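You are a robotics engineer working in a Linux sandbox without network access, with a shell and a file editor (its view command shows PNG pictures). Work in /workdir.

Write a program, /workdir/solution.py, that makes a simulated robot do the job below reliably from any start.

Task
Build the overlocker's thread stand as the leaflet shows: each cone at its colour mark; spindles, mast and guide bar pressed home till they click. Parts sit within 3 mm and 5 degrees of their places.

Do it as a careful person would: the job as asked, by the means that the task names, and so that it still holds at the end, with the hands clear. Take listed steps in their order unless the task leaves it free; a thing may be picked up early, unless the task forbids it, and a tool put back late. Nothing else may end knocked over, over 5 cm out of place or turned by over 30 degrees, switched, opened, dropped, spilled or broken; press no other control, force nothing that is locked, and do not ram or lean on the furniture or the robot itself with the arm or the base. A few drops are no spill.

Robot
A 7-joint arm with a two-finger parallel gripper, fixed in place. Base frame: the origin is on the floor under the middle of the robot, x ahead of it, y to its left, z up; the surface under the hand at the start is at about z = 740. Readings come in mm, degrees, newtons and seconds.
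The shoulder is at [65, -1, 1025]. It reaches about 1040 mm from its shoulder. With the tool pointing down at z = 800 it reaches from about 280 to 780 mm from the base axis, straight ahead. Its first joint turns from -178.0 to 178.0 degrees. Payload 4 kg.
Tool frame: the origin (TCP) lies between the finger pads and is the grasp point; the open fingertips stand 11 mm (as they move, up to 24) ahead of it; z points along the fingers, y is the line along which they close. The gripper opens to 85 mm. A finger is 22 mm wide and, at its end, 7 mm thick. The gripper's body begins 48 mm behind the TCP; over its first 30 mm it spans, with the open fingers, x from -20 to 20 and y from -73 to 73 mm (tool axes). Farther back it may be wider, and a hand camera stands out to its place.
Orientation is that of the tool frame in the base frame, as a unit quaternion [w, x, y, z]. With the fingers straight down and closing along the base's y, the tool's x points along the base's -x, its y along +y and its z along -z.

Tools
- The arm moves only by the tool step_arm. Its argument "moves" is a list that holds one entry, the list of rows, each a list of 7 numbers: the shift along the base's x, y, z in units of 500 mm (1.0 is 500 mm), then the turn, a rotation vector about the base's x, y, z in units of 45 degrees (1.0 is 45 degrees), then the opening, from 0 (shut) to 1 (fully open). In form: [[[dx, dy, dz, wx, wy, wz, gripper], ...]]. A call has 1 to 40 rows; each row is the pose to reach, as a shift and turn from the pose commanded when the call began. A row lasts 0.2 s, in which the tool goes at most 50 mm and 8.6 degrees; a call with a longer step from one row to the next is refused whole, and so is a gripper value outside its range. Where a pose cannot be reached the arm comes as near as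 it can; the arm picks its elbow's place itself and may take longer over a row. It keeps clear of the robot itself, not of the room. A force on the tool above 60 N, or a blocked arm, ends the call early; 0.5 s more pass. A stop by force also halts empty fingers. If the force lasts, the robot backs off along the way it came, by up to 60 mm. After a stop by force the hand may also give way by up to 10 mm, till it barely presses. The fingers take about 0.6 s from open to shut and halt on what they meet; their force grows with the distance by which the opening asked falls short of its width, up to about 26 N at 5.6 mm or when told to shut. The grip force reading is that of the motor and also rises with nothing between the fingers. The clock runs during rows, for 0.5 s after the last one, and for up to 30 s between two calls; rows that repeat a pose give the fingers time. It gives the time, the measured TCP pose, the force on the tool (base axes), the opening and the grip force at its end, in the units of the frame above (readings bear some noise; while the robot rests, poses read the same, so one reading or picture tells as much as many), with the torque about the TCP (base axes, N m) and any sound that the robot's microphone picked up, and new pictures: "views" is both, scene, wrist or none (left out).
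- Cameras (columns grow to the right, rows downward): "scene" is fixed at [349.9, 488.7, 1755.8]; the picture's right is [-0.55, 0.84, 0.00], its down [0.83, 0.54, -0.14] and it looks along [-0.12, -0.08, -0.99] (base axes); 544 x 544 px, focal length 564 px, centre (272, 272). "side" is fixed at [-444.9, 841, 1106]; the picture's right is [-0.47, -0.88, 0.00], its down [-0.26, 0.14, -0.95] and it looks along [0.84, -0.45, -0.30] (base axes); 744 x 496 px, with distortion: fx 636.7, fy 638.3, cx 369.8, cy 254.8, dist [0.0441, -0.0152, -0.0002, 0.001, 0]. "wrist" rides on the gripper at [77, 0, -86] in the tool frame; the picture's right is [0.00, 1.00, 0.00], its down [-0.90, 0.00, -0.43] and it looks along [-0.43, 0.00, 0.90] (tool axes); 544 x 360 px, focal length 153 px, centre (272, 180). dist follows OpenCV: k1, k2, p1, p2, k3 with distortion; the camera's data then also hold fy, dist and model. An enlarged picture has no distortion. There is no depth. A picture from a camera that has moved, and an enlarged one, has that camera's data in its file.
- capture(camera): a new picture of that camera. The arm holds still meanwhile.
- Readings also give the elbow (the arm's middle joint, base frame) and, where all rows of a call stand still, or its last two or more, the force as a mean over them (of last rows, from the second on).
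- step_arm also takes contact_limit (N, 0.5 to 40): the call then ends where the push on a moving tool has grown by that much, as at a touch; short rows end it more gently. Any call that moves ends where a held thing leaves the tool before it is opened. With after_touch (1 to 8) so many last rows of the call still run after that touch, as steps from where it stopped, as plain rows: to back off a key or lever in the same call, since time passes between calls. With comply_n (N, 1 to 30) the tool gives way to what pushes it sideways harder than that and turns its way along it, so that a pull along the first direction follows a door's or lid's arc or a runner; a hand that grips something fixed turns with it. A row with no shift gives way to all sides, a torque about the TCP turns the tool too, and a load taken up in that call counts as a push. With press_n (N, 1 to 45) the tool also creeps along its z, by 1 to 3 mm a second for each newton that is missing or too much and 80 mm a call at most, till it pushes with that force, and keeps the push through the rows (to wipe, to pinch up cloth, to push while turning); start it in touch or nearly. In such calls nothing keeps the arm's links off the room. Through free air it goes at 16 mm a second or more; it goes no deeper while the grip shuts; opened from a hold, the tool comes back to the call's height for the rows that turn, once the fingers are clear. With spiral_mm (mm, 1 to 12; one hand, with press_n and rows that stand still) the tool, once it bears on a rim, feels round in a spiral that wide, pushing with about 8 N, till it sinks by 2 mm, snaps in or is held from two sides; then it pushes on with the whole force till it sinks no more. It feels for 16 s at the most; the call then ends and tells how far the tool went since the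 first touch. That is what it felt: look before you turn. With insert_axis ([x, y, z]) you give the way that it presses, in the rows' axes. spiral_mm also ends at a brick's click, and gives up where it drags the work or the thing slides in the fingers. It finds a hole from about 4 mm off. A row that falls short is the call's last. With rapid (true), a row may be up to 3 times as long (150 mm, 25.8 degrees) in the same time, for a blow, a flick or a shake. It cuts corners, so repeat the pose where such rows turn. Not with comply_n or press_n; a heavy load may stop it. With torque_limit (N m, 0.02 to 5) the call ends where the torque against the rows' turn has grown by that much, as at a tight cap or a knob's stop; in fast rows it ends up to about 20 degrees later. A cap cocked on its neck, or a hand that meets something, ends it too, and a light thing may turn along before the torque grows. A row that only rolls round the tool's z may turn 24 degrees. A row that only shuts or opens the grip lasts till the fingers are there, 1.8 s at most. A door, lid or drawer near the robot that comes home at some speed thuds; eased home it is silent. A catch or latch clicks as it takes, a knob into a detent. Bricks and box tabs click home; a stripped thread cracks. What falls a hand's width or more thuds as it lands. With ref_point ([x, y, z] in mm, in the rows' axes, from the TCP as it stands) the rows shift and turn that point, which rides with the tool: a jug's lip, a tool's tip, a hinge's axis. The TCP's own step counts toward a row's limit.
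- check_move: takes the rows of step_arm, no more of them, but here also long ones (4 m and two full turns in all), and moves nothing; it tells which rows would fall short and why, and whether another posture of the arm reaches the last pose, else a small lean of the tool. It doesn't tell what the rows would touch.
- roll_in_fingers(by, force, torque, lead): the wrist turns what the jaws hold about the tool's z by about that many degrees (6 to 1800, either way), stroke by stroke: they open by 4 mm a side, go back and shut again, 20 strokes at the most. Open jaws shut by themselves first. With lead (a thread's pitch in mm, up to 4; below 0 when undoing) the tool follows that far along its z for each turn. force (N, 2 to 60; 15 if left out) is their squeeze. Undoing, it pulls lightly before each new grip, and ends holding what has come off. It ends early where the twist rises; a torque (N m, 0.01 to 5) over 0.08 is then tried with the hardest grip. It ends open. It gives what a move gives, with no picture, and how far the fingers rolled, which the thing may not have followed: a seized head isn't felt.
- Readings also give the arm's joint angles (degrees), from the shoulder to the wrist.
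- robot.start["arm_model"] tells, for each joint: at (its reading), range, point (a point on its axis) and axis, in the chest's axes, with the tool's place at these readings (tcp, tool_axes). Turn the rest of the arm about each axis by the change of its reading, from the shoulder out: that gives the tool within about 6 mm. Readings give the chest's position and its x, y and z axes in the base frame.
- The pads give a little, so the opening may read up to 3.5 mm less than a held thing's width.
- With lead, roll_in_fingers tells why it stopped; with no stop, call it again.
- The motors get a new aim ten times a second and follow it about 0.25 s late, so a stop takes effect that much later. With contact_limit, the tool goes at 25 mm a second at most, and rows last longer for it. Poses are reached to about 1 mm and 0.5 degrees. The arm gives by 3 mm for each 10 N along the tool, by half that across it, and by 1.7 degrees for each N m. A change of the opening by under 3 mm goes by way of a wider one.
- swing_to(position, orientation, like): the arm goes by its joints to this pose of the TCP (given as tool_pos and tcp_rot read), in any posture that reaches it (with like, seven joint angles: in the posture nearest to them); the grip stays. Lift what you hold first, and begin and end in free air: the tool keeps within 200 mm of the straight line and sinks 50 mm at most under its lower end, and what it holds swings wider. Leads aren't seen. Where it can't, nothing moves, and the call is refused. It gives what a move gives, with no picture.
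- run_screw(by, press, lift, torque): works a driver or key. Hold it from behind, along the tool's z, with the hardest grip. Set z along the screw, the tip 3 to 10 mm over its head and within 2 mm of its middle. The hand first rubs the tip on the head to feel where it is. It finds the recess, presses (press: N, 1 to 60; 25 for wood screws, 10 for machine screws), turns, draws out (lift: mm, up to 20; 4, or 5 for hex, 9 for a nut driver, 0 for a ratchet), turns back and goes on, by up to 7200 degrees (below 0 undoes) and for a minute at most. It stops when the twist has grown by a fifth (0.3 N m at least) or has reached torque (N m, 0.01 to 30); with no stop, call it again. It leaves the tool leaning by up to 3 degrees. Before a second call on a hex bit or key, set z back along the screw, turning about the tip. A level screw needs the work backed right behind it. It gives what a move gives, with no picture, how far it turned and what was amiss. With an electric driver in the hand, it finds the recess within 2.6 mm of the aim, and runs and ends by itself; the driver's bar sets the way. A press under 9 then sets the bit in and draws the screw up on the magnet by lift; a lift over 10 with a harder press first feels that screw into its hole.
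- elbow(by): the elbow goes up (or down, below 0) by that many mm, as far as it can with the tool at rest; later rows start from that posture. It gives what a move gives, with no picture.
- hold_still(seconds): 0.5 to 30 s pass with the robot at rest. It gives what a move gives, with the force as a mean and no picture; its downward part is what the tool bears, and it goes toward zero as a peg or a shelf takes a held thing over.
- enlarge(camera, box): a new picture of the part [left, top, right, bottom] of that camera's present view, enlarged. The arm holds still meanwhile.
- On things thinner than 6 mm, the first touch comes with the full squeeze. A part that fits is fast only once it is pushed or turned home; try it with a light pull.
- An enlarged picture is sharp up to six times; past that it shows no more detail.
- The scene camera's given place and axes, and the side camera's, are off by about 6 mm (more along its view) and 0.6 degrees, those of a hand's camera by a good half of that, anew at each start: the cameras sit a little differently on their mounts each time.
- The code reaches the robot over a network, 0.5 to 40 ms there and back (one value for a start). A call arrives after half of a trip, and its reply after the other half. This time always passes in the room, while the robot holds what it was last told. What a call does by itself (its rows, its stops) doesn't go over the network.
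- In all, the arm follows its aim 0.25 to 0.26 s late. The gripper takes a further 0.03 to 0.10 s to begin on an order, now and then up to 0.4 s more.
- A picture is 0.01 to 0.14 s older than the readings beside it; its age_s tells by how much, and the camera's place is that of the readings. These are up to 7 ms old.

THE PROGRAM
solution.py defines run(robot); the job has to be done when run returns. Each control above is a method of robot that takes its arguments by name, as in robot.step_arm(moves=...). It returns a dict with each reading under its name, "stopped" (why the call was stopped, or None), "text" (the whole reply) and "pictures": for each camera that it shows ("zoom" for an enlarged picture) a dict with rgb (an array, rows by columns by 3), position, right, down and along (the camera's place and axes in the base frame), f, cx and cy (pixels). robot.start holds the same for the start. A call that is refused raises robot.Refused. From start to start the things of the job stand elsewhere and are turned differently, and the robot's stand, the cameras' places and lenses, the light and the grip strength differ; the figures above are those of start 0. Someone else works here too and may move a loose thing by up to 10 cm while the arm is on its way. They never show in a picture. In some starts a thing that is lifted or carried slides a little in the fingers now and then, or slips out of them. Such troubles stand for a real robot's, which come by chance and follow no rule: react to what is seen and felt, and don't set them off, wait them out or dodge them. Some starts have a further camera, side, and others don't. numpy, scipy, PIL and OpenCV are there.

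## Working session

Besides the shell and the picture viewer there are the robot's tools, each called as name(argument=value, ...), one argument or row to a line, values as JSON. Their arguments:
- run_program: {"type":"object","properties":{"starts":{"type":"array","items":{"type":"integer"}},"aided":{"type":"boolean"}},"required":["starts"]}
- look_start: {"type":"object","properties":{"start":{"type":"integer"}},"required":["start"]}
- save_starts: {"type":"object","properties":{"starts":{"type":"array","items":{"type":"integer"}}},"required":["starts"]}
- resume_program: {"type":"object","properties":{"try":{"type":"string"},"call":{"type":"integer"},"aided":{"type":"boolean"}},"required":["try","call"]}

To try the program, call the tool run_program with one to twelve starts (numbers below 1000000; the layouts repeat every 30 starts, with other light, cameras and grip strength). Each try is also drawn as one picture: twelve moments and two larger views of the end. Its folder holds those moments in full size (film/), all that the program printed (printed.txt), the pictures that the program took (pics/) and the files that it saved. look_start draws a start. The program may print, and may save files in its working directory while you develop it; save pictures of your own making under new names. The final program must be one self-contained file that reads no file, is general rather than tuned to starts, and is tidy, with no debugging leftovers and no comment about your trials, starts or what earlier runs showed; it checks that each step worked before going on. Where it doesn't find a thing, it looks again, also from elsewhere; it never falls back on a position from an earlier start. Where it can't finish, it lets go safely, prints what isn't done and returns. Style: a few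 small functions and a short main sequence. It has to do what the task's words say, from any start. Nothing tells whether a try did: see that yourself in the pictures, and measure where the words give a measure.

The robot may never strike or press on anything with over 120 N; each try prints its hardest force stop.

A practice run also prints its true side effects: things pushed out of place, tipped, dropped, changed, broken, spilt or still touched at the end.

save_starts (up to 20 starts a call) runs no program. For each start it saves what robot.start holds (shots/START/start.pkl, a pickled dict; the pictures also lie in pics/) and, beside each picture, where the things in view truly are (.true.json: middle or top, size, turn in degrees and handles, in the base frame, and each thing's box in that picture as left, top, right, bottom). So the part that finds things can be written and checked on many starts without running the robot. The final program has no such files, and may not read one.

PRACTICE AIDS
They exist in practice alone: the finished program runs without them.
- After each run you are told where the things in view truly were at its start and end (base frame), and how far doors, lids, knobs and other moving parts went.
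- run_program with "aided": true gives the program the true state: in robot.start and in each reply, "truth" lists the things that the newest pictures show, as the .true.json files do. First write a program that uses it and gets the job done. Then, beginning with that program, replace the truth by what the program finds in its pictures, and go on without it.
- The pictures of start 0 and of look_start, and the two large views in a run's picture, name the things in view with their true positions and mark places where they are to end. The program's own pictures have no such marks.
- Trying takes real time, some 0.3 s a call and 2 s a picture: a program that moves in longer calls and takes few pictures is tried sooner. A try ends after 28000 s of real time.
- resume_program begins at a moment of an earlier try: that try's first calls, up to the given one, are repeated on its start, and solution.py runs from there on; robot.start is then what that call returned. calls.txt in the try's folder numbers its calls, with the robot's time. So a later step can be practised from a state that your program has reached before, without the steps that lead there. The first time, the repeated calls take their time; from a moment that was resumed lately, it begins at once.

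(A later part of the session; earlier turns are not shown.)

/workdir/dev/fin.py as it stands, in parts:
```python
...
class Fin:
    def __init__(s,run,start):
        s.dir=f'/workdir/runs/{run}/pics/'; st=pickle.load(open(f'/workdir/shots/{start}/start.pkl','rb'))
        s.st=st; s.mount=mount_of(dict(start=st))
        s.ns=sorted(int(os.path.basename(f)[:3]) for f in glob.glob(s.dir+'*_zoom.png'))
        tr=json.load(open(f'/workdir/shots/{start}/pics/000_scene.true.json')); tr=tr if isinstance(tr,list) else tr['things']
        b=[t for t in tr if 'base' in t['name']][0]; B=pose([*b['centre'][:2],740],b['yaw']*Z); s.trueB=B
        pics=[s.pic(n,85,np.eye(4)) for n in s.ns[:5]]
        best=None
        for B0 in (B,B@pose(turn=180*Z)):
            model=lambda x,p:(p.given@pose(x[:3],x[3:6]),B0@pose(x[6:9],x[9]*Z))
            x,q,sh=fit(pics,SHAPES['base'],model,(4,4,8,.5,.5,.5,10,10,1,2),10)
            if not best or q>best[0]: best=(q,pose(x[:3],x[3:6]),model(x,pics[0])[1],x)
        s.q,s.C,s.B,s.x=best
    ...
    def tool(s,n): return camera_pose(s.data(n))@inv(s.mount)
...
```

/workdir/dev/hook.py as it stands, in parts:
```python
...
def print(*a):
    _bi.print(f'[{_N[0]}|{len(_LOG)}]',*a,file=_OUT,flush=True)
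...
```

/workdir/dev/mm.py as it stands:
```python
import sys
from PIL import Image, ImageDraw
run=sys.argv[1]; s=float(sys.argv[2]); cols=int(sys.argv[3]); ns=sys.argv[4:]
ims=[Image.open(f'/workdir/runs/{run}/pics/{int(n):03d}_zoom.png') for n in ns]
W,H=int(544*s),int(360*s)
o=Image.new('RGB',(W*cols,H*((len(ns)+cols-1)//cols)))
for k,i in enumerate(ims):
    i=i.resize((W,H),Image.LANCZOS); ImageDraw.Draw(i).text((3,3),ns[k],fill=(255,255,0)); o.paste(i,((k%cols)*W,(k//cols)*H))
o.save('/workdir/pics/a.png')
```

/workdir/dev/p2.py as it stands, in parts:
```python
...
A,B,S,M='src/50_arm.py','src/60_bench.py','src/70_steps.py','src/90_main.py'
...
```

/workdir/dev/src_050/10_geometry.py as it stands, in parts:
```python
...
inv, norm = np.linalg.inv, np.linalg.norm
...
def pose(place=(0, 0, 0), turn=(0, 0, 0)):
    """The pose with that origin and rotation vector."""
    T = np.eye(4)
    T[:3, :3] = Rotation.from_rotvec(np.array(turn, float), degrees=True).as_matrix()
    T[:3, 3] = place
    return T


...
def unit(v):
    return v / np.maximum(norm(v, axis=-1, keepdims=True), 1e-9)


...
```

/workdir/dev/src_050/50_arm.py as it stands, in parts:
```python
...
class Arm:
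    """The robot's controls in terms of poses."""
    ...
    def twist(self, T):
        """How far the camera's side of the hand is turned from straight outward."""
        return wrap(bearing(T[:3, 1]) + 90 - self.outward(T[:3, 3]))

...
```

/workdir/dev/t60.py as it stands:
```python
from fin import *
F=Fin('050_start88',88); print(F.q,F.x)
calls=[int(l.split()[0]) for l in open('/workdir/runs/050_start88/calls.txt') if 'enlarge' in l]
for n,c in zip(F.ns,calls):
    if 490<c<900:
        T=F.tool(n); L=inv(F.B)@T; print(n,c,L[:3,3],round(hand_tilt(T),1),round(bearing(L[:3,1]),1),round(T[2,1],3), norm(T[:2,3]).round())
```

View /workdir/runs/050_start88/film.png

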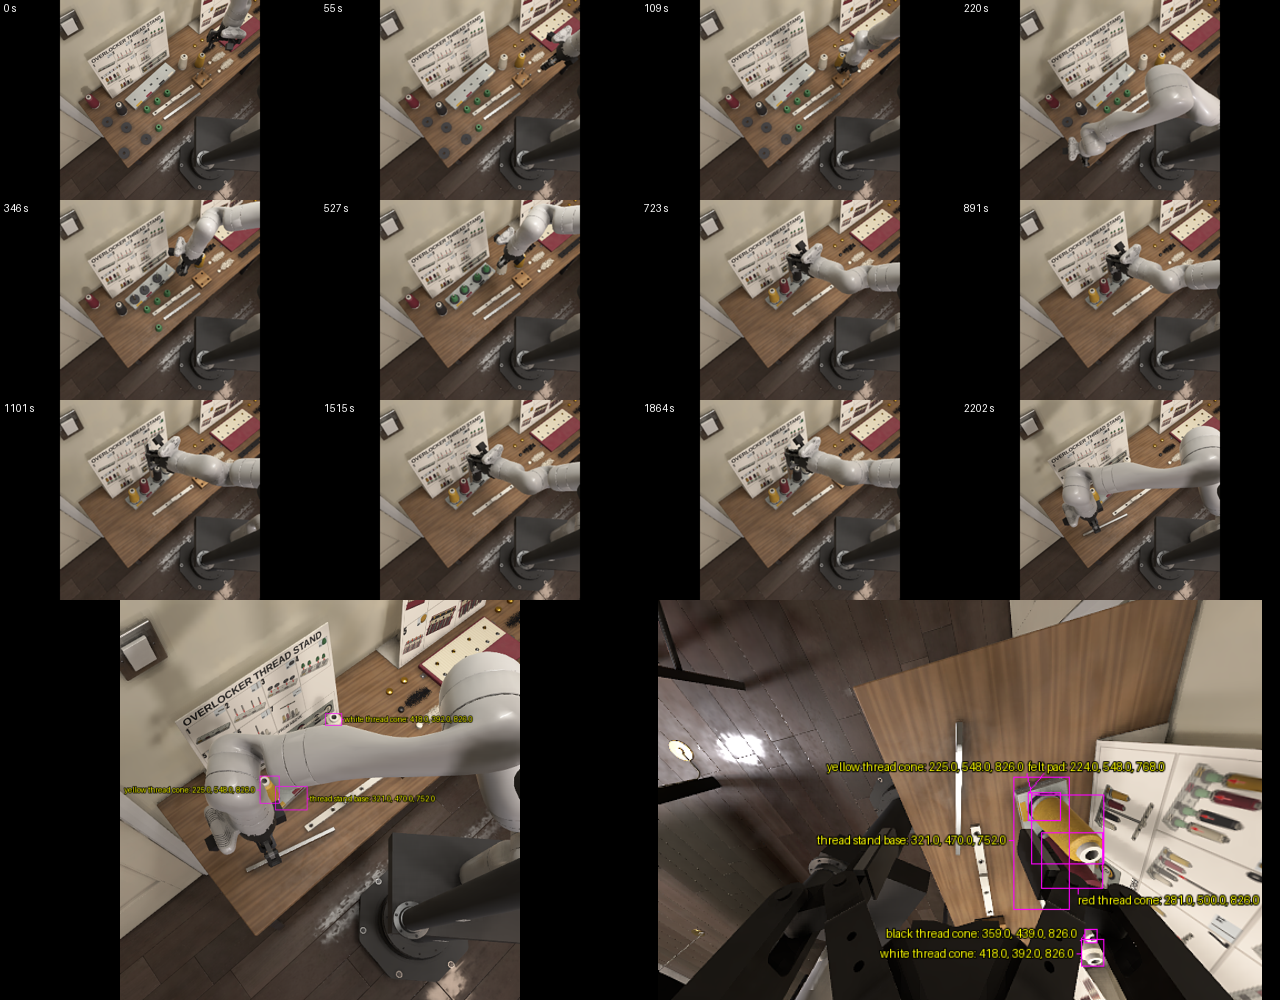

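```bash
cd /workdir/dev; ls ../runs/050_start88/pics | wc -l; ls ../runs/050_start88/pics | sort -n | tr '\n' ' ' | sed 's/_zoom//g' | cut -c1500-6000; grep -c enlarge ../runs/050_start88/calls.txt
```

```text
480
 427.png 429.json 429.png 431.json 431.png 442.json 442.png 446.json 446.png 449.json 449.png 460.json 460.png 462.json 462.png 464.json 464.png 477.json 477.png 479.json 479.png 481.json 481.png 492.json 492.png 494.json 494.png 496.json 496.png 507.json 507.png 509.json 509.png 511.json 511.png 521.json 521.png 523.json 523.png 525.json 525.png 537.json 537.png 539.json 539.png 541.json 541.png 553.json 553.png 556.json 556.png 557.json 557.png 559.json 559.png 582.json 582.png 583.json 583.png 586.json 586.png 618.json 618.png 619.json 619.png 622.json 622.png 647.json 647.png 648.json 648.png 650.json 650.png 676.json 676.png 677.json 677.png 679.json 679.png 705.json 705.png 706.json 706.png 708.json 708.png 734.json 734.png 735.json 735.png 737.json 737.png 763.json 763.png 764.json 764.png 766.json 766.png 813.json 813.png 814.json 814.png 815.json 815.png 816.json 816.png 826.json 826.png 828.json 828.png 840.json 840.png 843.json 843.png 844.json 844.png 847.json 847.png 848.json 848.png 850.json 850.png 874.json 874.png 875.json 875.png 878.json 878.png 903.json 903.png 904.json 904.png 906.json 906.png 932.json 932.png 933.json 933.png 935.json 935.png 960.json 960.png 961.json 961.png 963.json 963.png 1015.json 1015.png 1017.json 1017.png 1021.json 1021.png 1023.json 1023.png 1028.json 1028.png 1030.json 1030.png 1041.json 1041.png 1044.json 1044.png 1045.json 1045.png 1047.json 1047.png 1070.json 1070.png 1071.json 1071.png 1073.json 1073.png 1095.json 1095.png 1096.json 1096.png 1098.json 1098.png 1115.json 1115.png 1116.json 1116.png 1118.json 1118.png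 1137.json 1137.png 1138.json 1138.png 1140.json 1140.png 1157.json 1157.png 1158.json 1158.png 1160.json 1160.png 1194.json 1194.png 1195.json 1195.png 1197.json 1197.png 1220.json 1220.png 1221.json 1221.png 1223.json 1223.png 1265.json 1265.png 1266.json 1266.png 1277.json 1277.png 1279.json 1279.png 1290.json 1290.png 1291.json 1291.png 1303.json 1303.png 1305.json 1305.png 1316.json 1316.png 1319.json 1319.png 1320.json 1320.png 1323.json 1323.png 1324.json 1324.png 1326.json 1326.png 1358.json 1358.png 1359.json 1359.png 1361.json 1361.png 1385.json 1385.png 1386.json 1386.png 1388.json 1388.png 1415.json 1415.png 1416.json 1416.png 1418.json 1418.png 1443.json 1443.png 1444.json 1444.png 1447.json 1447.png 1472.json 1472.png 1473.json 1473.png 1475.json 1475.png 1500.json 1500.png 1501.json 1501.png 1503.json 1503.png 1529.json 1529.png 1530.json 1530.png 1532.json 1532.png 1578.json 1578.png 1579.json 1579.png 1580.json 1580.png 1581.json 1581.png 1592.json 1592.png 1595.json 1595.png 1610.json 1610.png 1612.json 1612.png 1614.json 1614.png 1618.json 1618.png 1620.json 1620.png 1622.json 1622.png 1642.json 1642.png 1643.json 1643.png 1644.json 1644.png 1645.json 1645.png 
236
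```

```bash
cd /workdir/dev; sed -i "s/int(os.path.basename(f)\[:3\])/int(os.path.basename(f).split('_')[0])/" fin.py; sed -i 's/490<c<900/490<c<1300/' t60.py; python3 t60.py | awk '{k=$3$4$5; if (k!=p) print; p=k}'; python3 mm.py 050_start88 0.9 3 553 556 557 559 582 583 586 618 619 622 647 648
```

```text
0.9780329505741387 [ 1.22  0.87  1.47  0.3   0.01 -0.02 -0.63 -0.62  0.33 -0.48]
539 492 [ -75.5  -188.64  197.34] -30.2 80.2 -0.001 398.0
541 494 [ -75.08 -187.29   68.29] -30.2 80.1 -0.002 400.0
553 505 [  -1.32 -124.82  407.02] 60.1 0.3 0.006 445.0
556 508 [ -1.71 -45.39 289.91] 60.1 0.3 0.006 524.0
557 509 [ -1.72 -45.39 289.91] 60.1 0.3 0.006 524.0
559 511 [ -2.64 -44.32 289.4 ] 60.1 0.3 0.006 525.0
582 534 [ -2.06 -43.93 314.51] 60.1 0.3 0.005 525.0
583 535 [ -2.05 -43.93 314.41] 60.1 0.3 0.006 525.0
586 537 [ -1.48 -25.96 303.52] 59.2 -0.1 0.001 543.0
618 569 [  4.04 -44.52 317.18] 59.1 -0.2 -0.01 524.0
619 570 [  4.12 -44.46 317.18] 59.1 -0.2 -0.01 524.0
622 572 [  5.16 -22.06 319.94] 58.8 -0.2 -0.003 546.0
647 597 [ -7.11 -47.97 319.02] 59.0 0.3 0.004 522.0
648 598 [ -7.1  -47.97 319.02] 59.0 0.3 0.004 522.0
650 600 [ -6.89 -26.56 319.29] 58.9 0.3 0.005 543.0
676 625 [ -2.17 -40.89 319.74] 59.2 -0.2 0.003 528.0
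677 626 [ -2.17 -40.88 319.64] 59.2 -0.2 0.003 528.0
679 628 [ -2.89 -20.38 320.01] 59.1 -0.2 0.003 549.0
705 653 [ 12.   -52.75 321.3 ] 59.1 -0.0 0.003 515.0
708 656 [ 11.32 -31.41 324.54] 58.5 -0.1 0.004 536.0
734 681 [ -1.66 -31.96 325.54] 58.5 0.5 0.004 537.0
735 682 [ -1.67 -31.97 325.54] 58.5 0.5 0.004 537.0
737 684 [ -3.46  -9.48 326.43] 57.8 0.5 0.004 559.0
763 709 [ -6.31 -41.86 328.05] 58.2 0.1 0.004 528.0
764 710 [ -6.31 -41.87 328.05] 58.2 0.1 0.004 528.0
766 712 [ -4.65 -21.87 331.02] 58.1 0.1 0.005 547.0
813 755 [-112.59 -180.87   72.12] -32.0 79.4 0.003 419.0
814 756 [-112.59 -180.88   72.21] -32.0 79.4 0.003 419.0
815 757 [-112.6  -180.9    72.21] -32.0 79.4 0.002 419.0
816 758 [-112.6  -180.91   72.21] -32.0 79.4 0.002 419.0
826 768 [ -76.32 -187.63  196.96] -30.0 79.2 -0.01 400.0
828 770 [ -75.62 -186.94   68.65] -30.0 79.5 -0.008 400.0
840 781 [  -0.83 -122.61  404.58] 60.2 0.5 0.002 447.0
843 784 [ -1.73 -42.55 288.57] 60.2 0.5 0.002 526.0
844 785 [ -1.67 -42.49 288.57] 60.2 0.5 0.002 526.0
847 788 [ -1.32 -43.39 315.29] 60.2 0.5 0.001 526.0
850 791 [ -1.8  -21.72 300.06] 56.5 0.3 0.015 547.0
874 815 [ -2.44 -44.02 322.19] 56.5 0.3 0.016 525.0
875 816 [ -2.44 -44.01 322.29] 56.6 0.3 0.016 525.0
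878 818 [ -3.02 -21.79 326.29] 55.8 0.2 0.016 547.0
903 843 [  4.   -36.13 328.02] 55.8 0.2 0.013 532.0
906 846 [  3.22 -20.73 329.78] 56.5 0.2 0.015 548.0
932 871 [  1.8  -42.64 329.53] 56.7 -0.4 0.008 526.0
935 874 [  1.88 -20.36 333.58] 56.0 -0.3 0.008 548.0
960 899 [ -9.92 -42.43 332.27] 55.9 -0.1 0.009 527.0
963 902 [-10.18 -24.3  334.37] 55.9 -0.1 0.01 545.0
1015 949 [-136.35 -274.19  253.07] 14.8 -5.4 -0.003 347.0
1017 951 [-151.02 -266.21  119.52] 30.0 -50.6 -0.0 362.0
1021 955 [ -68.64 -247.39  160.7 ] 5.1 -5.7 0.0 341.0
1023 957 [  37.02 -228.09  132.42] 25.2 69.2 0.003 338.0
1028 961 [-169.5  -169.55  198.13] -30.2 78.0 0.006 454.0
1030 963 [-169.74 -170.16   66.65] -30.2 78.0 0.006 454.0
1041 974 [  -3.06 -124.79  403.9 ] 59.6 -0.3 -0.006 445.0
1044 977 [ -2.73 -44.25 288.28] 59.6 -0.3 -0.006 525.0
1045 978 [ -2.73 -44.26 288.28] 59.6 -0.3 -0.006 525.0
1047 980 [ -2.54 -42.95 287.77] 59.6 -0.3 -0.006 526.0
1070 1003 [ -2.61 -42.6  314.8 ] 59.6 -0.3 -0.007 526.0
1073 1006 [  0.79 -25.27 304.35] 58.7 0.1 -0.001 543.0
1095 1027 [  0.54 -45.09 309.14] 58.7 0.1 -0.002 524.0
1098 1030 [  0.49 -25.49 306.63] 59.0 0.1 -0.008 543.0
1115 1047 [ -0.72 -47.24 312.43] 59.3 -0.3 -0.002 522.0
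1116 1048 [ -0.72 -47.25 312.32] 59.3 -0.3 -0.002 522.0
1118 1050 [ -1.09 -27.57 306.41] 59.3 -0.4 -0.001 541.0
1137 1069 [ -0.18 -47.28 312.41] 59.3 -0.4 -0.001 522.0
1140 1072 [ -0.79 -27.06 306.73] 59.0 -0.3 0.004 542.0
1157 1089 [ -0.07 -46.86 310.62] 59.6 -0.3 0.004 522.0
1158 1090 [ -0.06 -46.87 310.51] 59.6 -0.3 0.004 522.0
1160 1092 [ -0.39 -27.52 300.77] 59.2 0.2 -0.002 541.0
1194 1125 [  4.81 -51.93 312.68] 59.3 0.2 -0.003 516.0
1197 1128 [  4.02 -31.44 314.09] 59.3 0.2 -0.003 537.0
1220 1151 [  4.61 -53.91 305.08] 59.3 0.3 0.003 514.0
1223 1154 [  0.33 -24.55 307.8 ] 58.9 0.4 -0.002 544.0
1265 1192 [-189.69 -163.96   76.66] -30.8 78.2 0.001 469.0
1266 1193 [-189.69 -163.96   76.56] -30.8 78.2 0.001 469.0
1277 1204 [-169.58 -170.99  197.09] -30.0 78.1 0.002 453.0
1279 1206 [-169.84 -169.7    67.52] -30.1 78.1 0.002 454.0
1290 1217 [-178.17 -168.65   74.06] -30.0 78.1 -0.002 459.0
1303 1229 [-177.43 -169.15  197.8 ] -29.7 78.2 -0.002 458.0
1305 1231 [-175.56 -170.1    69.12] -29.7 78.2 -0.003 457.0
1316 1242 [  -1.57 -122.24  403.85] 60.3 0.8 0.005 447.0
1319 1245 [ -0.57 -42.86 288.22] 60.3 0.8 0.005 526.0
1323 1249 [ -0.97 -45.02 315.34] 60.3 0.8 0.005 524.0
1324 1250 [ -0.96 -45.03 315.34] 60.3 0.8 0.005 524.0
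1326 1252 [ -0.76 -20.72 302.59] 58.1 0.3 -0.001 548.0
1358 1284 [ -4.32 -44.3  319.09] 58.2 0.4 0.009 525.0
1359 1285 [ -4.31 -44.3  319.09] 58.2 0.4 0.009 525.0
1361 1287 [ -5.52 -23.59 320.57] 58.2 0.4 0.01 546.0
```

View /workdir/pics/a.png

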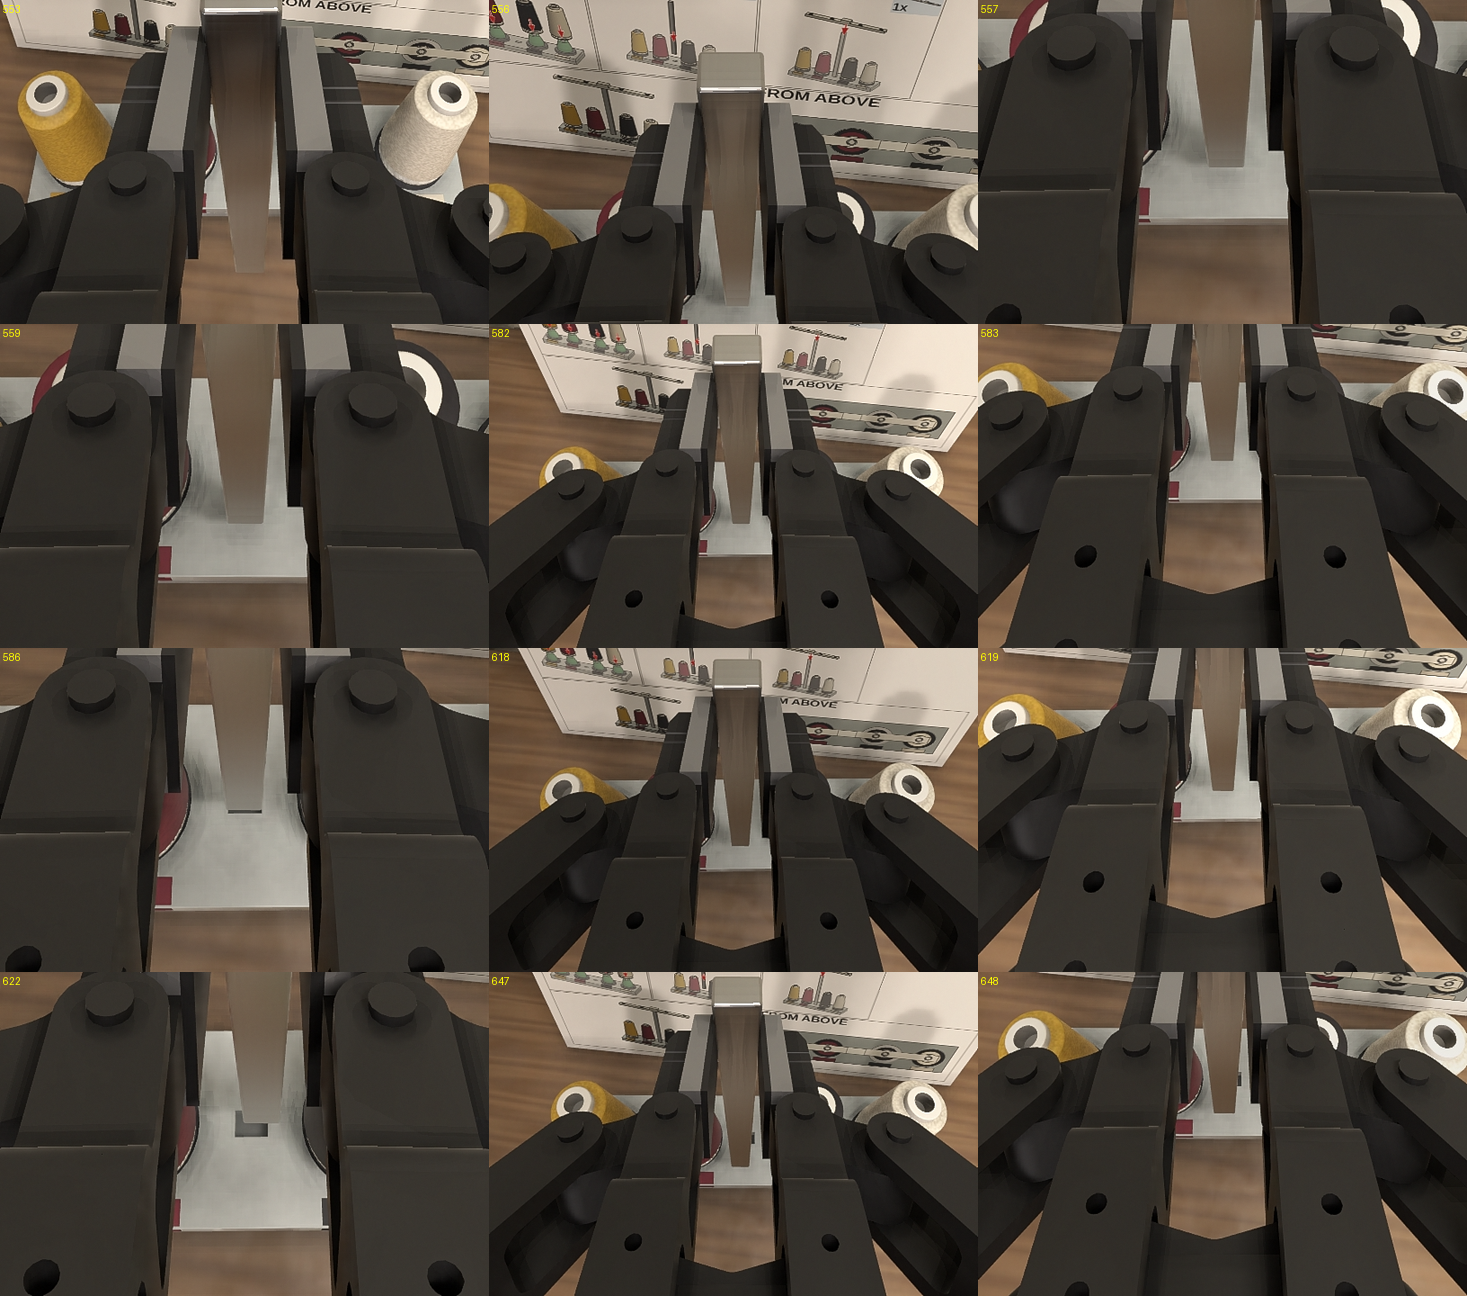

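```bash
cd /workdir; sed -n 490,522p runs/050_start88/calls.txt | tr '\n' ';'; echo; sed -n 778,800p runs/050_start88/calls.txt | tr '\n' ';'; echo; cat src/50_arm.py
```

```text
490 669.4 s enlarge;491 673.1 s step_arm;492 673.1 s enlarge;493 674.9 s step_arm;494 675.0 s enlarge;495 675.9 s step_arm;496 676.8 s step_arm;497 677.8 s step_arm;498 679.0 s step_arm;499 680.0 s step_arm;500 680.9 s step_arm;501 681.8 s step_arm;502 683.0 s step_arm;503 684.5 s step_arm;504 690.8 s step_arm;505 690.8 s enlarge;506 693.4 s step_arm;507 700.8 s step_arm;508 700.8 s enlarge;509 700.8 s enlarge;510 701.6 s step_arm;511 701.6 s enlarge;512 702.4 s step_arm;513 703.1 s step_arm;514 703.9 s step_arm;515 704.6 s step_arm;516 705.3 s step_arm;517 706.0 s step_arm;518 706.8 s step_arm;519 707.5 s step_arm;520 708.2 s step_arm;521 709.0 s step_arm;522 709.7 s step_arm;
778 1041.8 s step_arm;779 1043.4 s step_arm;780 1049.6 s step_arm;781 1049.6 s enlarge;782 1051.7 s step_arm;783 1058.2 s step_arm;784 1058.2 s enlarge;785 1058.2 s enlarge;786 1059.8 s step_arm;787 1061.3 s step_arm;788 1061.3 s enlarge;789 1061.3 s enlarge;790 1064.7 s step_arm;791 1064.7 s enlarge;792 1066.1 s step_arm;793 1067.0 s step_arm;794 1069.0 s step_arm;795 1069.9 s step_arm;796 1070.8 s step_arm;797 1071.8 s step_arm;798 1072.7 s step_arm;799 1073.6 s step_arm;800 1074.6 s step_arm;
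# ---------------------------------------------------------------- the arm

class Arm:
    """The robot's controls in terms of poses."""

    def __init__(self, robot):
        self.robot, self.opening, self.correction = robot, 85, np.eye(4)
        self.clicked = self.popped = self.cramped = False
        self.note(robot.start)
        self.wrist_data = robot.start['pictures']['wrist']
        self.first_tool, self.mount = self.tool, inv(self.tool) @ camera_pose(self.wrist_data)
        self.model = model = robot.start['arm_model']
        shoulder, elbow, wrist = np.array(model['point'])[[1, 3, 5]]
        self.shoulder = np.add(robot.start['chest position'], [*model['point'][0][:2], shoulder[2]])
        self.links = norm(elbow - shoulder), norm(wrist - elbow), norm(model['tcp'] - wrist)

    def note(self, reply, aim=None):
        """Takes in a reply's readings and the pose now commanded, if known; tells whether the move ended early."""
        self.reply, self.width, self.force = reply, reply['grip_width'], np.array(reply['wrist_force'])
        self.tool = pose(reply['tool_pos'])
        self.tool[:3, :3] = Rotation.from_quat(np.roll(reply['tcp_rot'], -1)).as_matrix()
        fell_short = 'out of reach' in reply['text']
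        self.aim = self.tool if aim is None or reply['stopped'] or fell_short else aim
        self.cramped |= fell_short
        self.clicked |= any(word in str(reply.get('heard')) for word in ('snap', 'click'))
        if 'pop' in str(reply.get('heard')):
            self.popped = True
            raise Trouble('a part was pulled out again')
        if self.opening == 0 and self.width < 4:
            self.opening = 5
            raise Trouble('the fingers are empty')
        return bool(reply['stopped']) or fell_short

    def call(self, control, **arguments):
        try:
            return getattr(self.robot, control)(**arguments)
        except self.robot.Refused as refusal:
            raise Trouble(f'{control} was refused: {refusal}') from refusal

    def outward(self, point):
        return bearing(point - self.shoulder)

    def twist(self, T):
        """How far the camera's side of the hand is turned from straight outward."""
        return wrap(bearing(T[:3, 1]) + 90 - self.outward(T[:3, 3]))

    def tool_at(self, joints):
        """The tool's pose at these joint angles."""
        points = np.add(self.model['point'], self.reply['chest position'])
        turns = np.subtract(joints, self.model['at'])[:, None] * self.model['axis']
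        return np.linalg.multi_dot([pose(at, turn) @ pose(-at) for at, turn in zip(points, turns)] + [self.first_tool])

    def reaches(self, T, bend=15):
        """Whether the arm gets to T with its elbow up and its wrist bent down by at least that much."""
        upper, fore, hand = self.links
        way = T[:3, 3] - hand * T[:3, 2] - self.shoulder
        length, out = norm(way), unit(way * (1, 1, 0))
        if not (280 < length < upper + fore - 10 and way @ out > 150):
            return False
        drop = np.arccos((fore ** 2 + length ** 2 - upper ** 2) / (2 * fore * length)) - np.arcsin(way[2] / length)
        along = T[:3, 2] @ (out * np.cos(drop) - Z * np.sin(drop))
        under = T[:3, 2] @ (-out * np.sin(drop) - Z * np.cos(drop))
        return under > np.sin(np.radians(bend)) and along > np.cos(np.radians(110)) and abs(self.twist(T)) < 166

    def within_reach(self, T):
        """That pose, with the hand tilted otherwise if the arm's joints call for it."""
        poses = (T @ pose(turn=by * Y) for by in sorted(range(-60, 61, 10), key=abs))
        return next((tilted for tilted in poses if self.reaches(tilted, -90)), T)

    def follow(self, waypoints, step=40, **options):
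        """Moves straight from pose to pose; tells whether it was stopped."""
        path = in_steps([self.aim, *waypoints], step)
        while path:
            count = next((k for k, T in enumerate(path[:39]) if norm(rotvec(T @ inv(self.aim))) > 150), 39)
            chunk, path = path[:count], path[count:]
            rows = [[*(T[:3, 3] - self.aim[:3, 3]) / 500, *rotvec(T @ inv(self.aim)) / 45, self.opening / 85]
                    for T in chunk + chunk[-1:]]
            if self.note(self.call('step_arm', moves=[np.array(rows).tolist()], views='none', **options), chunk[-1]):
                return True
        return False

    def settle(self, T):
        """Goes the short way to T, and takes out what is then left between it and the measured pose."""
        for _ in range(3):
            if self.follow([T @ inv(self.tool) @ self.aim]) or self.is_at(T, 0.4):
                return

    def come_to_rest(self):
        """Reads the commanded pose anew, since the reading at a sudden stop is taken while the arm still swings."""
        self.note(self.call('hold_still', seconds=0.5))

    def is_at(self, T, within):
        return norm(T[:3, 3] - self.tool[:3, 3]) < within and norm(rotvec(T @ inv(self.tool))) < 0.7 * within

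    def grip(self, opening):
        self.opening = float(np.clip(opening, 0, 85))
        self.follow([self.aim])

    def swing(self, T, like=None):
        """Goes to T in an upright posture, or in one like that given."""
        like = like or [self.outward(T[:3, 3]), 15, 0, 100, 0, 50, 0]
        turn = np.roll(Rotation.from_matrix(T[:3, :3]).as_quat(), 1)
        if self.note(self.call('swing_to', position=T[:3, 3].tolist(), orientation=turn.tolist(), like=like)):
            raise Trouble('the arm was stopped in its swing')
        self.cramped = False

    def look(self, points):
        """An enlarged picture of these points from the hand camera."""
        data = self.wrist_data
        size = np.array(data['rgb'].shape[1::-1])
        local = apply(inv(self.tool @ self.mount @ self.correction), points)
        pixels = local[:, :2] / np.maximum(local[:, 2:], 20) * data['f'] + (data['cx'], data['cy'])
        pixels = np.clip(pixels, 0, size)
        half = size / 2 * np.clip(np.max(np.ptp(pixels, axis=0) / size), 1 / 6, 0.9)
        middle = np.clip((pixels.min(0) + pixels.max(0)) / 2, half, size - half)
        reply = self.call('enlarge', camera='wrist', box=[int(v) for v in (*(middle - half), *(middle + half))])
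        hand = [(self.tool, *box) for box in hand_boxes(max(self.width, 10) - 2.5)[:-3]]
        return Picture(reply['pictures']['zoom'], self.correction, hand)
```

```bash
cd /workdir; sed -n 40,200p src/60_bench.py; ls runs | grep -E "start(28|58|88)$"
```

```text
    @property
    def shape(self):
        return SHAPES[self.kind]

    @property
    def count(self):
        """How many like it there are."""
        return 4 if self.kind in ('spindle', 'pad', 'adapter') else 1

    @property
    def middle(self):
        return apply(self.place, self.shape.size[2] / 2 * Z)

    @property
    def top(self):
        return apply(self.place, self.shape.corners())[:, 2].max()

    @property
    def screen(self):
        """A box that hides what lies behind this thing."""
        return self.place, *self.shape.corners()[[0, -1]] * ((0.75, 0.75, 1) if self.shape.round else 1)

    def gap(self, points):
        """How far points are from the column under this thing's top; height counts threefold."""
        size, top = self.shape.size, self.top
        if self.kind == 'bar' and lean(self.place) < 20:
            top = top - np.interp(abs((points - self.middle) @ self.place[:3, 0]), (20, 45), (0, 9))
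        if self.shape.round and lean(self.place) < 20:
            radius = size[0] / 2
            if self.kind == 'cone':
                radius = np.interp(points[:, 2] - self.place[2, 3], (10, 99, 101), (26.3, 19.5, 12.3))
            beside = norm((points - self.middle)[:, :2], axis=1) - radius
        else:
            level = abs(self.place[2, :3]) < 0.7
            beside = (abs((points - self.middle) @ self.place[:3, :3]) - size / 2)[:, level].max(1)
        return np.maximum(beside, 3 * (points[:, 2] - top))


class Bench:
    """What stands on the table, and the ways to look at it and to move over it."""

    def __init__(self, arm):
        self.arm, self.things, self.white, self.marks = arm, [], None, None
        self.base = self.room = self.held = self.hold = self.grasp = None
        self.unused_spindles = 4
        self.failed = []        # tool poses of grasps that did not work out
        self.untouched = []     # pictures of the table from before the work began

    def of(self, kind, built=False):
        return [thing for thing in self.things if thing.kind == kind and thing.built == built]

    def changed(self, gone, come=()):
        """The bench as it would be with some things gone and others come."""
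        bench = copy.copy(self)
        bench.things = [t for t in self.things if t not in gone] + list(come)
        return bench

    def window(self, spot):
        """The level pose on the table under a spot."""
        return pose((*spot[:2], self.room[2, 3]), rotvec(self.room))

    def tint(self, picture, points, rank=50):
        """(brightness, red over green, blue over green) as logarithms, against the base's colour."""
        r, g, b = np.log((picture.colour(points, rank) + 1) / self.white)
        return np.array([(r + g + b) / 3, r - g, b - g])

    def room_gap(self, points):
        """How far points are from the table, the leaflet and the wall."""
        x, y, z = apply(inv(self.room), points).T
        leaflet = np.max([z * np.tan(np.radians(LEAFLET_LEAN)) - y, abs(x) - 215, z - 300], axis=0)
        return np.min([3 * z, leaflet, WALL_BEHIND_LEAFLET - y], axis=0)

    def clearance(self, points, skip=None):
        near = [t for t in self.things if t is not skip and t is not self.held
                and norm((t.middle - points[0])[:2]) < 250 + max(t.shape.size[:2]) / 2]
        return min([self.room_gap(points).min()] + [thing.gap(points).min() for thing in near])

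    # ---- moving

    def safe_height(self, *tools):
        """The TCP's height at which the hand and its load pass over everything."""
        hang = [27]
        if self.held:
            hang += [T[2, 3] - apply(T @ self.hold, self.held.shape.corners())[:, 2].min() for T in tools]
        return max([self.room[2, 3] + 108] + [t.top for t in self.things if t is not self.held]) + max(hang) + 30

    def headroom(self, points):
        """How far points are above the table and all that stands under or close beside them."""
        flat = points * (1, 1, 0) + self.room[2, 3] * Z
        clutter = 45 * (abs(apply(inv(self.base.place), flat)[:, 0]) > 350)    # beyond the patch with the parts
        floors = [np.where(self.room_gap(flat + 20 * Z) < 10, np.inf, flat[:, 2] + clutter)]
        floors += [np.where(t.gap(flat) < 20, t.top, 0) for t in self.things]
        return (points[:, 2] - np.max(floors, axis=0)).min()

    def lowered(self, way):
        """That way, rising no sooner than the hand and its load must, so that a part has not far to fall."""
        load = np.vstack([hand_points(self.grasp.width), apply(self.hold, self.held.shape.skin())])
        way, heights = way[:1] + in_steps(distinct(way), 35), [self.arm.aim[2, 3]]
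        for T in way:
            spare = min(self.headroom(apply(T, load)) - 25, T[2, 3] - heights[-1])
            while spare > 0 and not self.arm.reaches(raised(T, -spare), -90):
                spare -= 20
            heights.append(T[2, 3] - max(spare, 0))
        return [raised(T, height - T[2, 3]) for T, height in zip(way, heights[2:] + heights[-1:])]

    def travel(self, goal):
        """Up, over by a lane well clear of the leaflet and of the table's edge, and down to the goal."""
        arm, start = self.arm, self.arm.aim
        height = self.safe_height(start, goal)
        up, over = (raised(T, max(0, height - T[2, 3])) for T in (start, goal))
        way = [up, over]
        if norm(over[:3, 3] - up[:3, 3]) > 100 or norm(rotvec(goal @ inv(start))) > 30:
            backs = [apply(inv(self.room), T[:3, 3])[1] for T in way]
            lane = [pose(self.room[:3, 1] * (np.clip(y, -200 if self.held else y, -110) - y)) @ T
                    for T, y in zip(way, backs)]
            ends = np.array([(*T[:3, 3], arm.twist(T), hand_tilt(T)) for T in lane])
            way[1:1] = [hand_pose(place, arm.outward(place) + twist, tilt)
                        for *place, twist, tilt in np.linspace(*ends, 7)]
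        way = [arm.within_reach(T) for T in way]
        way = distinct([start, *(self.lowered(way) if self.held else way), goal])
        stopped = arm.follow(way[1:])
        if stopped or not arm.is_at(goal, 6):
            arm.come_to_rest()
            if stopped or arm.follow([goal]) or not arm.is_at(goal, 6):
                raise Trouble('the arm was stopped on its way')

    def straighten_arm(self):
        """If the arm is cramped, its elbow has wandered or its wrist flipped, swings it upright, high in front."""
        arm, place = self.arm, apply(self.room, (-100, -230, 0))
        joints = arm.reply['joint angles']
        if not (arm.cramped or abs(joints[2]) > 30 or abs(joints[4]) > 90 or joints[5] < 0):
            return
        print('  STRAIGHTEN', joints)  #dbg
        for tilt in (5, 25, 45):
            T = hand_pose(place, arm.outward(place), tilt)
            T = raised(T, self.safe_height(T, arm.aim) + 50 - place[2])
            with contextlib.suppress(Trouble):
                self.travel(T)
            with contextlib.suppress(Trouble):
                return arm.swing(T)
            print('  REFUSED', arm.reply['joint angles'])  #dbg
            arm.note(arm.call('elbow', by=300))
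        self.unwind([arm.outward(place), 0, 0, 90, 0, 60, 0])

    def unwind(self, goal):
        """Turns the joints to a goal in short swings, with the shoulder raised on the way so that all stays clear."""
        arm, load = self.arm, hand_points(85)
        if self.held:
            load = np.vstack([load, apply(self.hold, self.held.shape.skin())])

        def room(way):
            return min(60, *(self.clearance(apply(arm.tool_at(joints), load)) for joints in way))

        bow = np.outer(np.sin(np.linspace(0, np.pi, 13)), np.eye(7)[1])
        ways = [(np.linspace(arm.reply['joint angles'], goal, 13) - lift * bow)[1:] for lift in range(0, 61, 10)]
        print('  UNWIND', arm.reply['joint angles'], [round(room(w)) for w in ways])  #dbg
        for joints in max(ways, key=room):
            arm.swing(arm.tool_at(joints), joints.tolist())
            print('   ', arm.reply['joint angles'], arm.tool[:3, 3], arm.force)  #dbg

042_start28
050_start88
```

```bash
cd /workdir; ls runs/042_start28; grep -A12 "STEP ('mast'" runs/042_start28/out.txt | cut -c1-200; cd dev; cat > t61.py <<'E'
from fin import *
F=Fin('050_start88',88)
class R: start=F.st
arm=Arm(R); print(arm.shoulder,arm.links, F.st['arm_model']['range'], F.st['joint angles'])
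def info(T):
    upper,fore,hand=arm.links
    way=T[:3,3]-hand*T[:3,2]-arm.shoulder; length,out=norm(way),unit(way*(1,1,0))
    drop = np.arccos((fore ** 2 + length ** 2 - upper ** 2) / (2 * fore * length)) - np.arcsin(way[2] / length)
    along = T[:3, 2] @ (out * np.cos(drop) - Z * np.sin(drop)); under = T[:3, 2] @ (-out * np.sin(drop) - Z * np.cos(drop))
    j4=180-np.degrees(np.arccos((upper**2+fore**2-length**2)/(2*upper*fore)))
    return dict(len=round(length),out=round(way@out),j4=round(j4,1),under=round(np.degrees(np.arcsin(under))),along=round(np.degrees(np.arccos(along))),tw=round(arm.twist(T)))
for n in (553,556,559,582,586,843,850):
    print(n,info(F.tool(n)))
T=F.tool(556)
for dy,dz in ((0,40),(0,0),(20,0),(20,-20),(20,-42),(0,-55),(20,-55),(20,-97)):
    print(dy,dz,info(pose(F.B[:3,1]*dy+dz*Z)@T))
E
python3 t61.py
```

```text
calls.txt
film
film.png
pics
printed.txt
solution.py
[  60.    -0.1 1024.8] (np.float64(420.7686894244865), np.float64(314.3684939684637), np.float64(309.5002100160838)) [[-175.0, 175.0], [-126.0, 126.0], [-175.0, 175.0], [2.0, 145.0], [-175.0, 175.0], [-117.0, 117.0], [-175.0, 175.0]] [-11.9, 22.0, -46.4, 97.9, 17.1, 67.4, 140.9]
553 {'len': 323, 'out': 167, 'j4': np.float64(130.3), 'under': 10, 'along': 33, 'tw': -14}
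556 {'len': 285, 'out': 236, 'j4': np.float64(137.3), 'under': -21, 'along': 31, 'tw': -11}
559 {'len': 286, 'out': 238, 'j4': np.float64(137.2), 'under': -21, 'along': 31, 'tw': -11}
582 {'len': 301, 'out': 238, 'j4': np.float64(134.5), 'under': -15, 'along': 26, 'tw': -11}
586 {'len': 312, 'out': 257, 'j4': np.float64(132.4), 'under': -16, 'along': 26, 'tw': -11}
843 {'len': 286, 'out': 238, 'j4': np.float64(137.2), 'under': -22, 'along': 31, 'tw': -11}
850 {'len': 327, 'out': 268, 'j4': np.float64(129.8), 'under': -11, 'along': 22, 'tw': -11}
0 40 {'len': 310, 'out': 236, 'j4': np.float64(132.9), 'under': -11, 'along': 24, 'tw': -11}
0 0 {'len': 285, 'out': 236, 'j4': np.float64(137.3), 'under': -21, 'along': 31, 'tw': -11}
20 0 {'len': 301, 'out': 255, 'j4': np.float64(134.5), 'under': -21, 'along': 29, 'tw': -11}
20 -20 {'len': 291, 'out': 255, 'j4': np.float64(136.4), 'under': -26, 'along': 33, 'tw': -11}
20 -42 {'len': 281, 'out': 255, 'j4': np.float64(138.2), 'under': -31, 'along': 38, 'tw': -11}
0 -55 {'len': 259, 'out': 236, 'j4': np.float64(142.2), 'under': -35, 'along': 43, 'tw': -11}
20 -55 {'len': 275, 'out': 255, 'j4': np.float64(139.1), 'under': -34, 'along': 41, 'tw': -11}
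20 -97 {'len': 262, 'out': 255, 'j4': np.float64(141.5), 'under': -44, 'along': 50, 'tw': -11}grep: runs/042_start28/out.txt: No such file or directory
```

```bash
cd /workdir; for f in runs/04[0-8]_*/out.txt runs/03[5-9]*/out.txt; do grep -A8 "STEP ('mast'" $f | grep -E "pick mast|joints" | head -2 | tr '\n' ' ' | sed "s|^|$f |" | cut -c1-230; echo; done | grep joints
```

```text
runs/048_start65/out.txt [152|33]   pick mast [   4.37 -219.62    5.  ] tilt -30 twist 63 w 14.0 14 room 6 [169|36]   joints [60.9, 31.0, -21.0, 142.8, 141.6, 66.4, -165.4] turn 0 
runs/048_start66/out.txt [139|32]   pick mast [   1.03 -215.17    5.  ] tilt -30 twist 52 w 14.0 14 room 6 [156|35]   joints [58.6, 37.9, -41.9, 136.5, 126.0, 77.2, -153.6] turn 0 
runs/048_start70/out.txt [86|15]   pick mast [  66.01 -205.04    5.  ] tilt -30 twist 72 w 14.0 14 room 6 [103|18]   joints [75.5, 39.5, 10.5, 117.2, -30.6, -33.5, 7.5] turn 0 
runs/035_start10/out.txt [708|152]   pick mast [ -50.26 -163.51    5.  ] tilt -30 twist 63 w 14.0 14 room 6 [724|155]   joints [63.3, 30.5, -6.8, 115.3, -47.4, -33.2, 31.4] turn 0 
runs/035_start21/out.txt [503|112]   pick mast [ -19.85 -208.64    5.  ] tilt -30 twist 60 w 14.0 14 room 3 [519|115]   joints [117.4, 53.3, 88.4, 114.6, -116.5, 36.6, 74.7] turn 0 
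runs/035_start22/out.txt [480|109]   pick mast [   3.56 -228.97    5.  ] tilt -30 twist 57 w 14.0 14 room 6 [496|112]   joints [64.7, 27.2, -9.3, 122.8, -45.1, -37.6, 28.1] turn 0 
runs/036_start2/out.txt [709|159]   pick mast [  65.07 -207.66    5.  ] tilt -30 twist 70 w 14.0 14 room 6 [725|162]   joints [27.3, 29.9, 1.2, 116.2, -51.0, -32.9, 29.5] turn 0 
runs/036_start6/out.txt [621|145]   pick mast [   0.41 -215.37    5.  ] tilt -30 twist 52 w 14.0 14 room 6 [635|148]   joints [52.9, 29.8, -45.3, 132.1, 117.6, 62.2, -142.6] turn 0 
runs/037_start11/out.txt [623|140]   pick mast [  -3.02 -220.42    5.  ] tilt -30 twist 45 w 14.0 14 room 6 [639|143]   joints [48.4, 40.3, -54.9, 120.8, 115.7, 70.0, -131.5] turn 0 
runs/037_start19/out.txt [628|135]   pick mast [  36.83 -246.48    5.  ] tilt -30 twist 63 w 14.0 14 room 6 [644|138]   joints [63.3, 24.3, -13.3, 128.9, -47.7, -41.8, 28.0] turn 0 
```

```bash
cd /workdir; cat dev/e16.py; cat mk.sh; cat final.sh; ls dev/*.py | tr '\n' ' '; cat dev/hook.py 2>/dev/null
```

```text
def prepare(b,left):
    arm=b.arm; r=norm(b.base.place[:2,3]); which=70 if abs(b.base.place[0,3]-430)<8 and abs(b.base.place[1,3]-575)<8 else 0
    print('BASE',b.base.place[:3,3])
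    fb=b.find_base; lie=[None]
    def find_base():
        fb()
        if lie[0] is not None: b.hold=slid(b,b.hold,lie[0]); print('LIE',lie[0]); lie[0]=None
    b.find_base=find_base
    def do(step,l=None):
        lie[0]=l; persist(lambda:build(b,[step]),8,lambda:recover(b))
    if which==70:
        t=fetch(b,Thing('mast',b.seat('mast',0)))
        b.travel(raised(arm.aim,330))
        try:
            b.unwind([36.5, 66.5, -126.1, 51.7, -86.2, -115, 173]); arm.cramped=True
        except Trouble as e: print('TROUBLE',e)
        persist(lambda:recover(b),3)
        do(left[16],(3,0,-31,0,3,0))
        do(left[0],(-3,0,-14,0,6,0))
    else:
        for k in range(4): do(left[k],(5,0,10,0,-4,0) if k==0 else None)
        do(left[16],(-2,0,-15,0,-7,0))
        for tilts, turn in itertools.product(((45, 40, 50, 35), (30, 25)), (0, 40, -40)):
            try: b.go_look(b.base.middle + 120 * Z, 330, turn, tilts); print('view ok',tilts,turn,arm.reply['joint angles'])
            except Trouble as e: print('TROUBLE',tilts,turn,e,arm.reply['joint angles'],arm.tool[:3,3])
    return []
_note=Arm.note
def note(self,reply,aim=None):
    if reply.get('stopped') and 'touch' not in str(reply['stopped']) and 'contact' not in str(reply['stopped']): print('   STOPPED',str(reply['stopped'])[:120],reply['joint angles'])
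    return _note(self,reply,aim)
Arm.note=note
cd /workdir; cat src/*.py $1 dev/hook.py > solution.py; python3 -m py_compile solution.py; date
# builds the final solution.py: the source without its logging lines
cd /workdir; cat src/*.py | grep -v '#dbg' | python3 -c "import sys; print(sys.stdin.read().rstrip())" > ${1:-solution.py}; python3 -m py_compile ${1:-solution.py}; awk 'length>120' ${1:-solution.py}; wc -l ${1:-solution.py}; date
dev/cal0.py dev/e1.py dev/e10.py dev/e11.py dev/e12.py dev/e13.py dev/e14.py dev/e15.py dev/e16.py dev/e2.py dev/e3.py dev/e4.py dev/e5.py dev/e6.py dev/e7.py dev/e8.py dev/e9.py dev/ed.py dev/ends.py dev/env.py dev/fin.py dev/hook.py dev/lib0.py dev/mm.py dev/mont.py dev/off.py dev/over.py dev/p1.py dev/p2.py dev/p3.py dev/p4.py dev/p5.py dev/p6.py dev/p7.py dev/p8.py dev/res.py dev/show.py dev/t1.py dev/t10.py dev/t11.py dev/t12.py dev/t13.py dev/t14.py dev/t15.py dev/t16.py dev/t17.py dev/t18.py dev/t19.py dev/t2.py dev/t20.py dev/t21.py dev/t22.py dev/t23.py dev/t24.py dev/t25.py dev/t26.py dev/t27.py dev/t28.py dev/t29.py dev/t3.py dev/t30.py dev/t31.py dev/t32.py dev/t33.py dev/t34.py dev/t35.py dev/t36.py dev/t37.py dev/t38.py dev/t39.py dev/t40.py dev/t5.py dev/t50.py dev/t51.py dev/t52.py dev/t53.py dev/t54.py dev/t55.py dev/t56.py dev/t57.py dev/t58.py dev/t59.py dev/t6.py dev/t60.py dev/t61.py dev/t7.py dev/t8.py dev/t9.py dev/top.py dev/v1.py dev/v10.py dev/v11.py dev/v2.py dev/v3.py dev/v4.py dev/v5.py dev/v6.py dev/v7.py dev/v8.py dev/v9.py dev/vis0.py dev/z1.py dev/z2.py dev/z3.py dev/z4.py dev/z5.py dev/z6.py dev/z7.py dev/z8.py 

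# ---- dev hook
import pickle as _pk, sys as _sys, traceback as _tb, builtins as _bi
LIMIT=globals().get('LIMIT',760); _LOG=[]; _OUT=open('out.txt','w'); _N=[0]
def print(*a):
    _bi.print(f'[{_N[0]}|{len(_LOG)}]',*a,file=_OUT,flush=True)
class _Rob:
    def __init__(s,r): s._r=r; s.start=r.start; s.Refused=r.Refused; s.last=None
    def __getattr__(s,n):
        f=getattr(s._r,n)
        def g(**k):
            if _N[0]>LIMIT: raise RuntimeError('watchdog')
            s.last=f(**k); _N[0]+=1
            t=[l for l in s.last['text'].split('\n') if any(w in l for w in ('heard','out of reach','left the tool','thud','click','block'))]
            if t: print('     !!',n,' / '.join(t)[:230])
            return s.last
        return g
_look=Arm.look
def _look2(self,*a,**k):
    p=_look(self,*a,**k); f=_sys._getframe(1); b=f.f_locals.get('bench') or f.f_locals.get('b') or f.f_locals.get('self')
    r=self.robot.last; pic=dict(r['pictures']['zoom']); pic['jpg']=cv2.imencode('.png',pic.pop('rgb'))[1]
    _LOG.append(dict(tag=f.f_code.co_name,call=_N[0],pic=pic,tool=self.tool,width=self.width,truth=r.get('truth'),C=self.correction,
        hold=getattr(b,'hold',None),held=getattr(getattr(b,'held',None),'kind',None),room=getattr(b,'room',None),white=getattr(b,'white',None),marks=getattr(b,'marks',None),
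        things=[(t.kind,t.place,t.colour,t.built,t.quality) for t in getattr(b,'things',[])]))
    return p
Arm.look=_look2
_recover=recover
def recover(b):
    k=b.held and b.held.kind
    try: _recover(b)
    finally:
        if k: print('   truth after',k,[(t['name'][-8:],apply(inv(b.base.place),t['centre']).round(),t['tilt']) for t in b.arm.robot.last.get('truth') or [] if k in t['name'].split()[-1] or t['tilt']>3])
_run=run
def run(robot):
    np.set_printoptions(precision=2,suppress=True,linewidth=160)
    try: _run(_Rob(robot))
    except Exception: print(_tb.format_exc()); _bi.print('CRASH',_tb.format_exc()[-300:])
    _pk.dump(dict(log=_LOG,start=robot.start),open('log.pkl','wb'))
```

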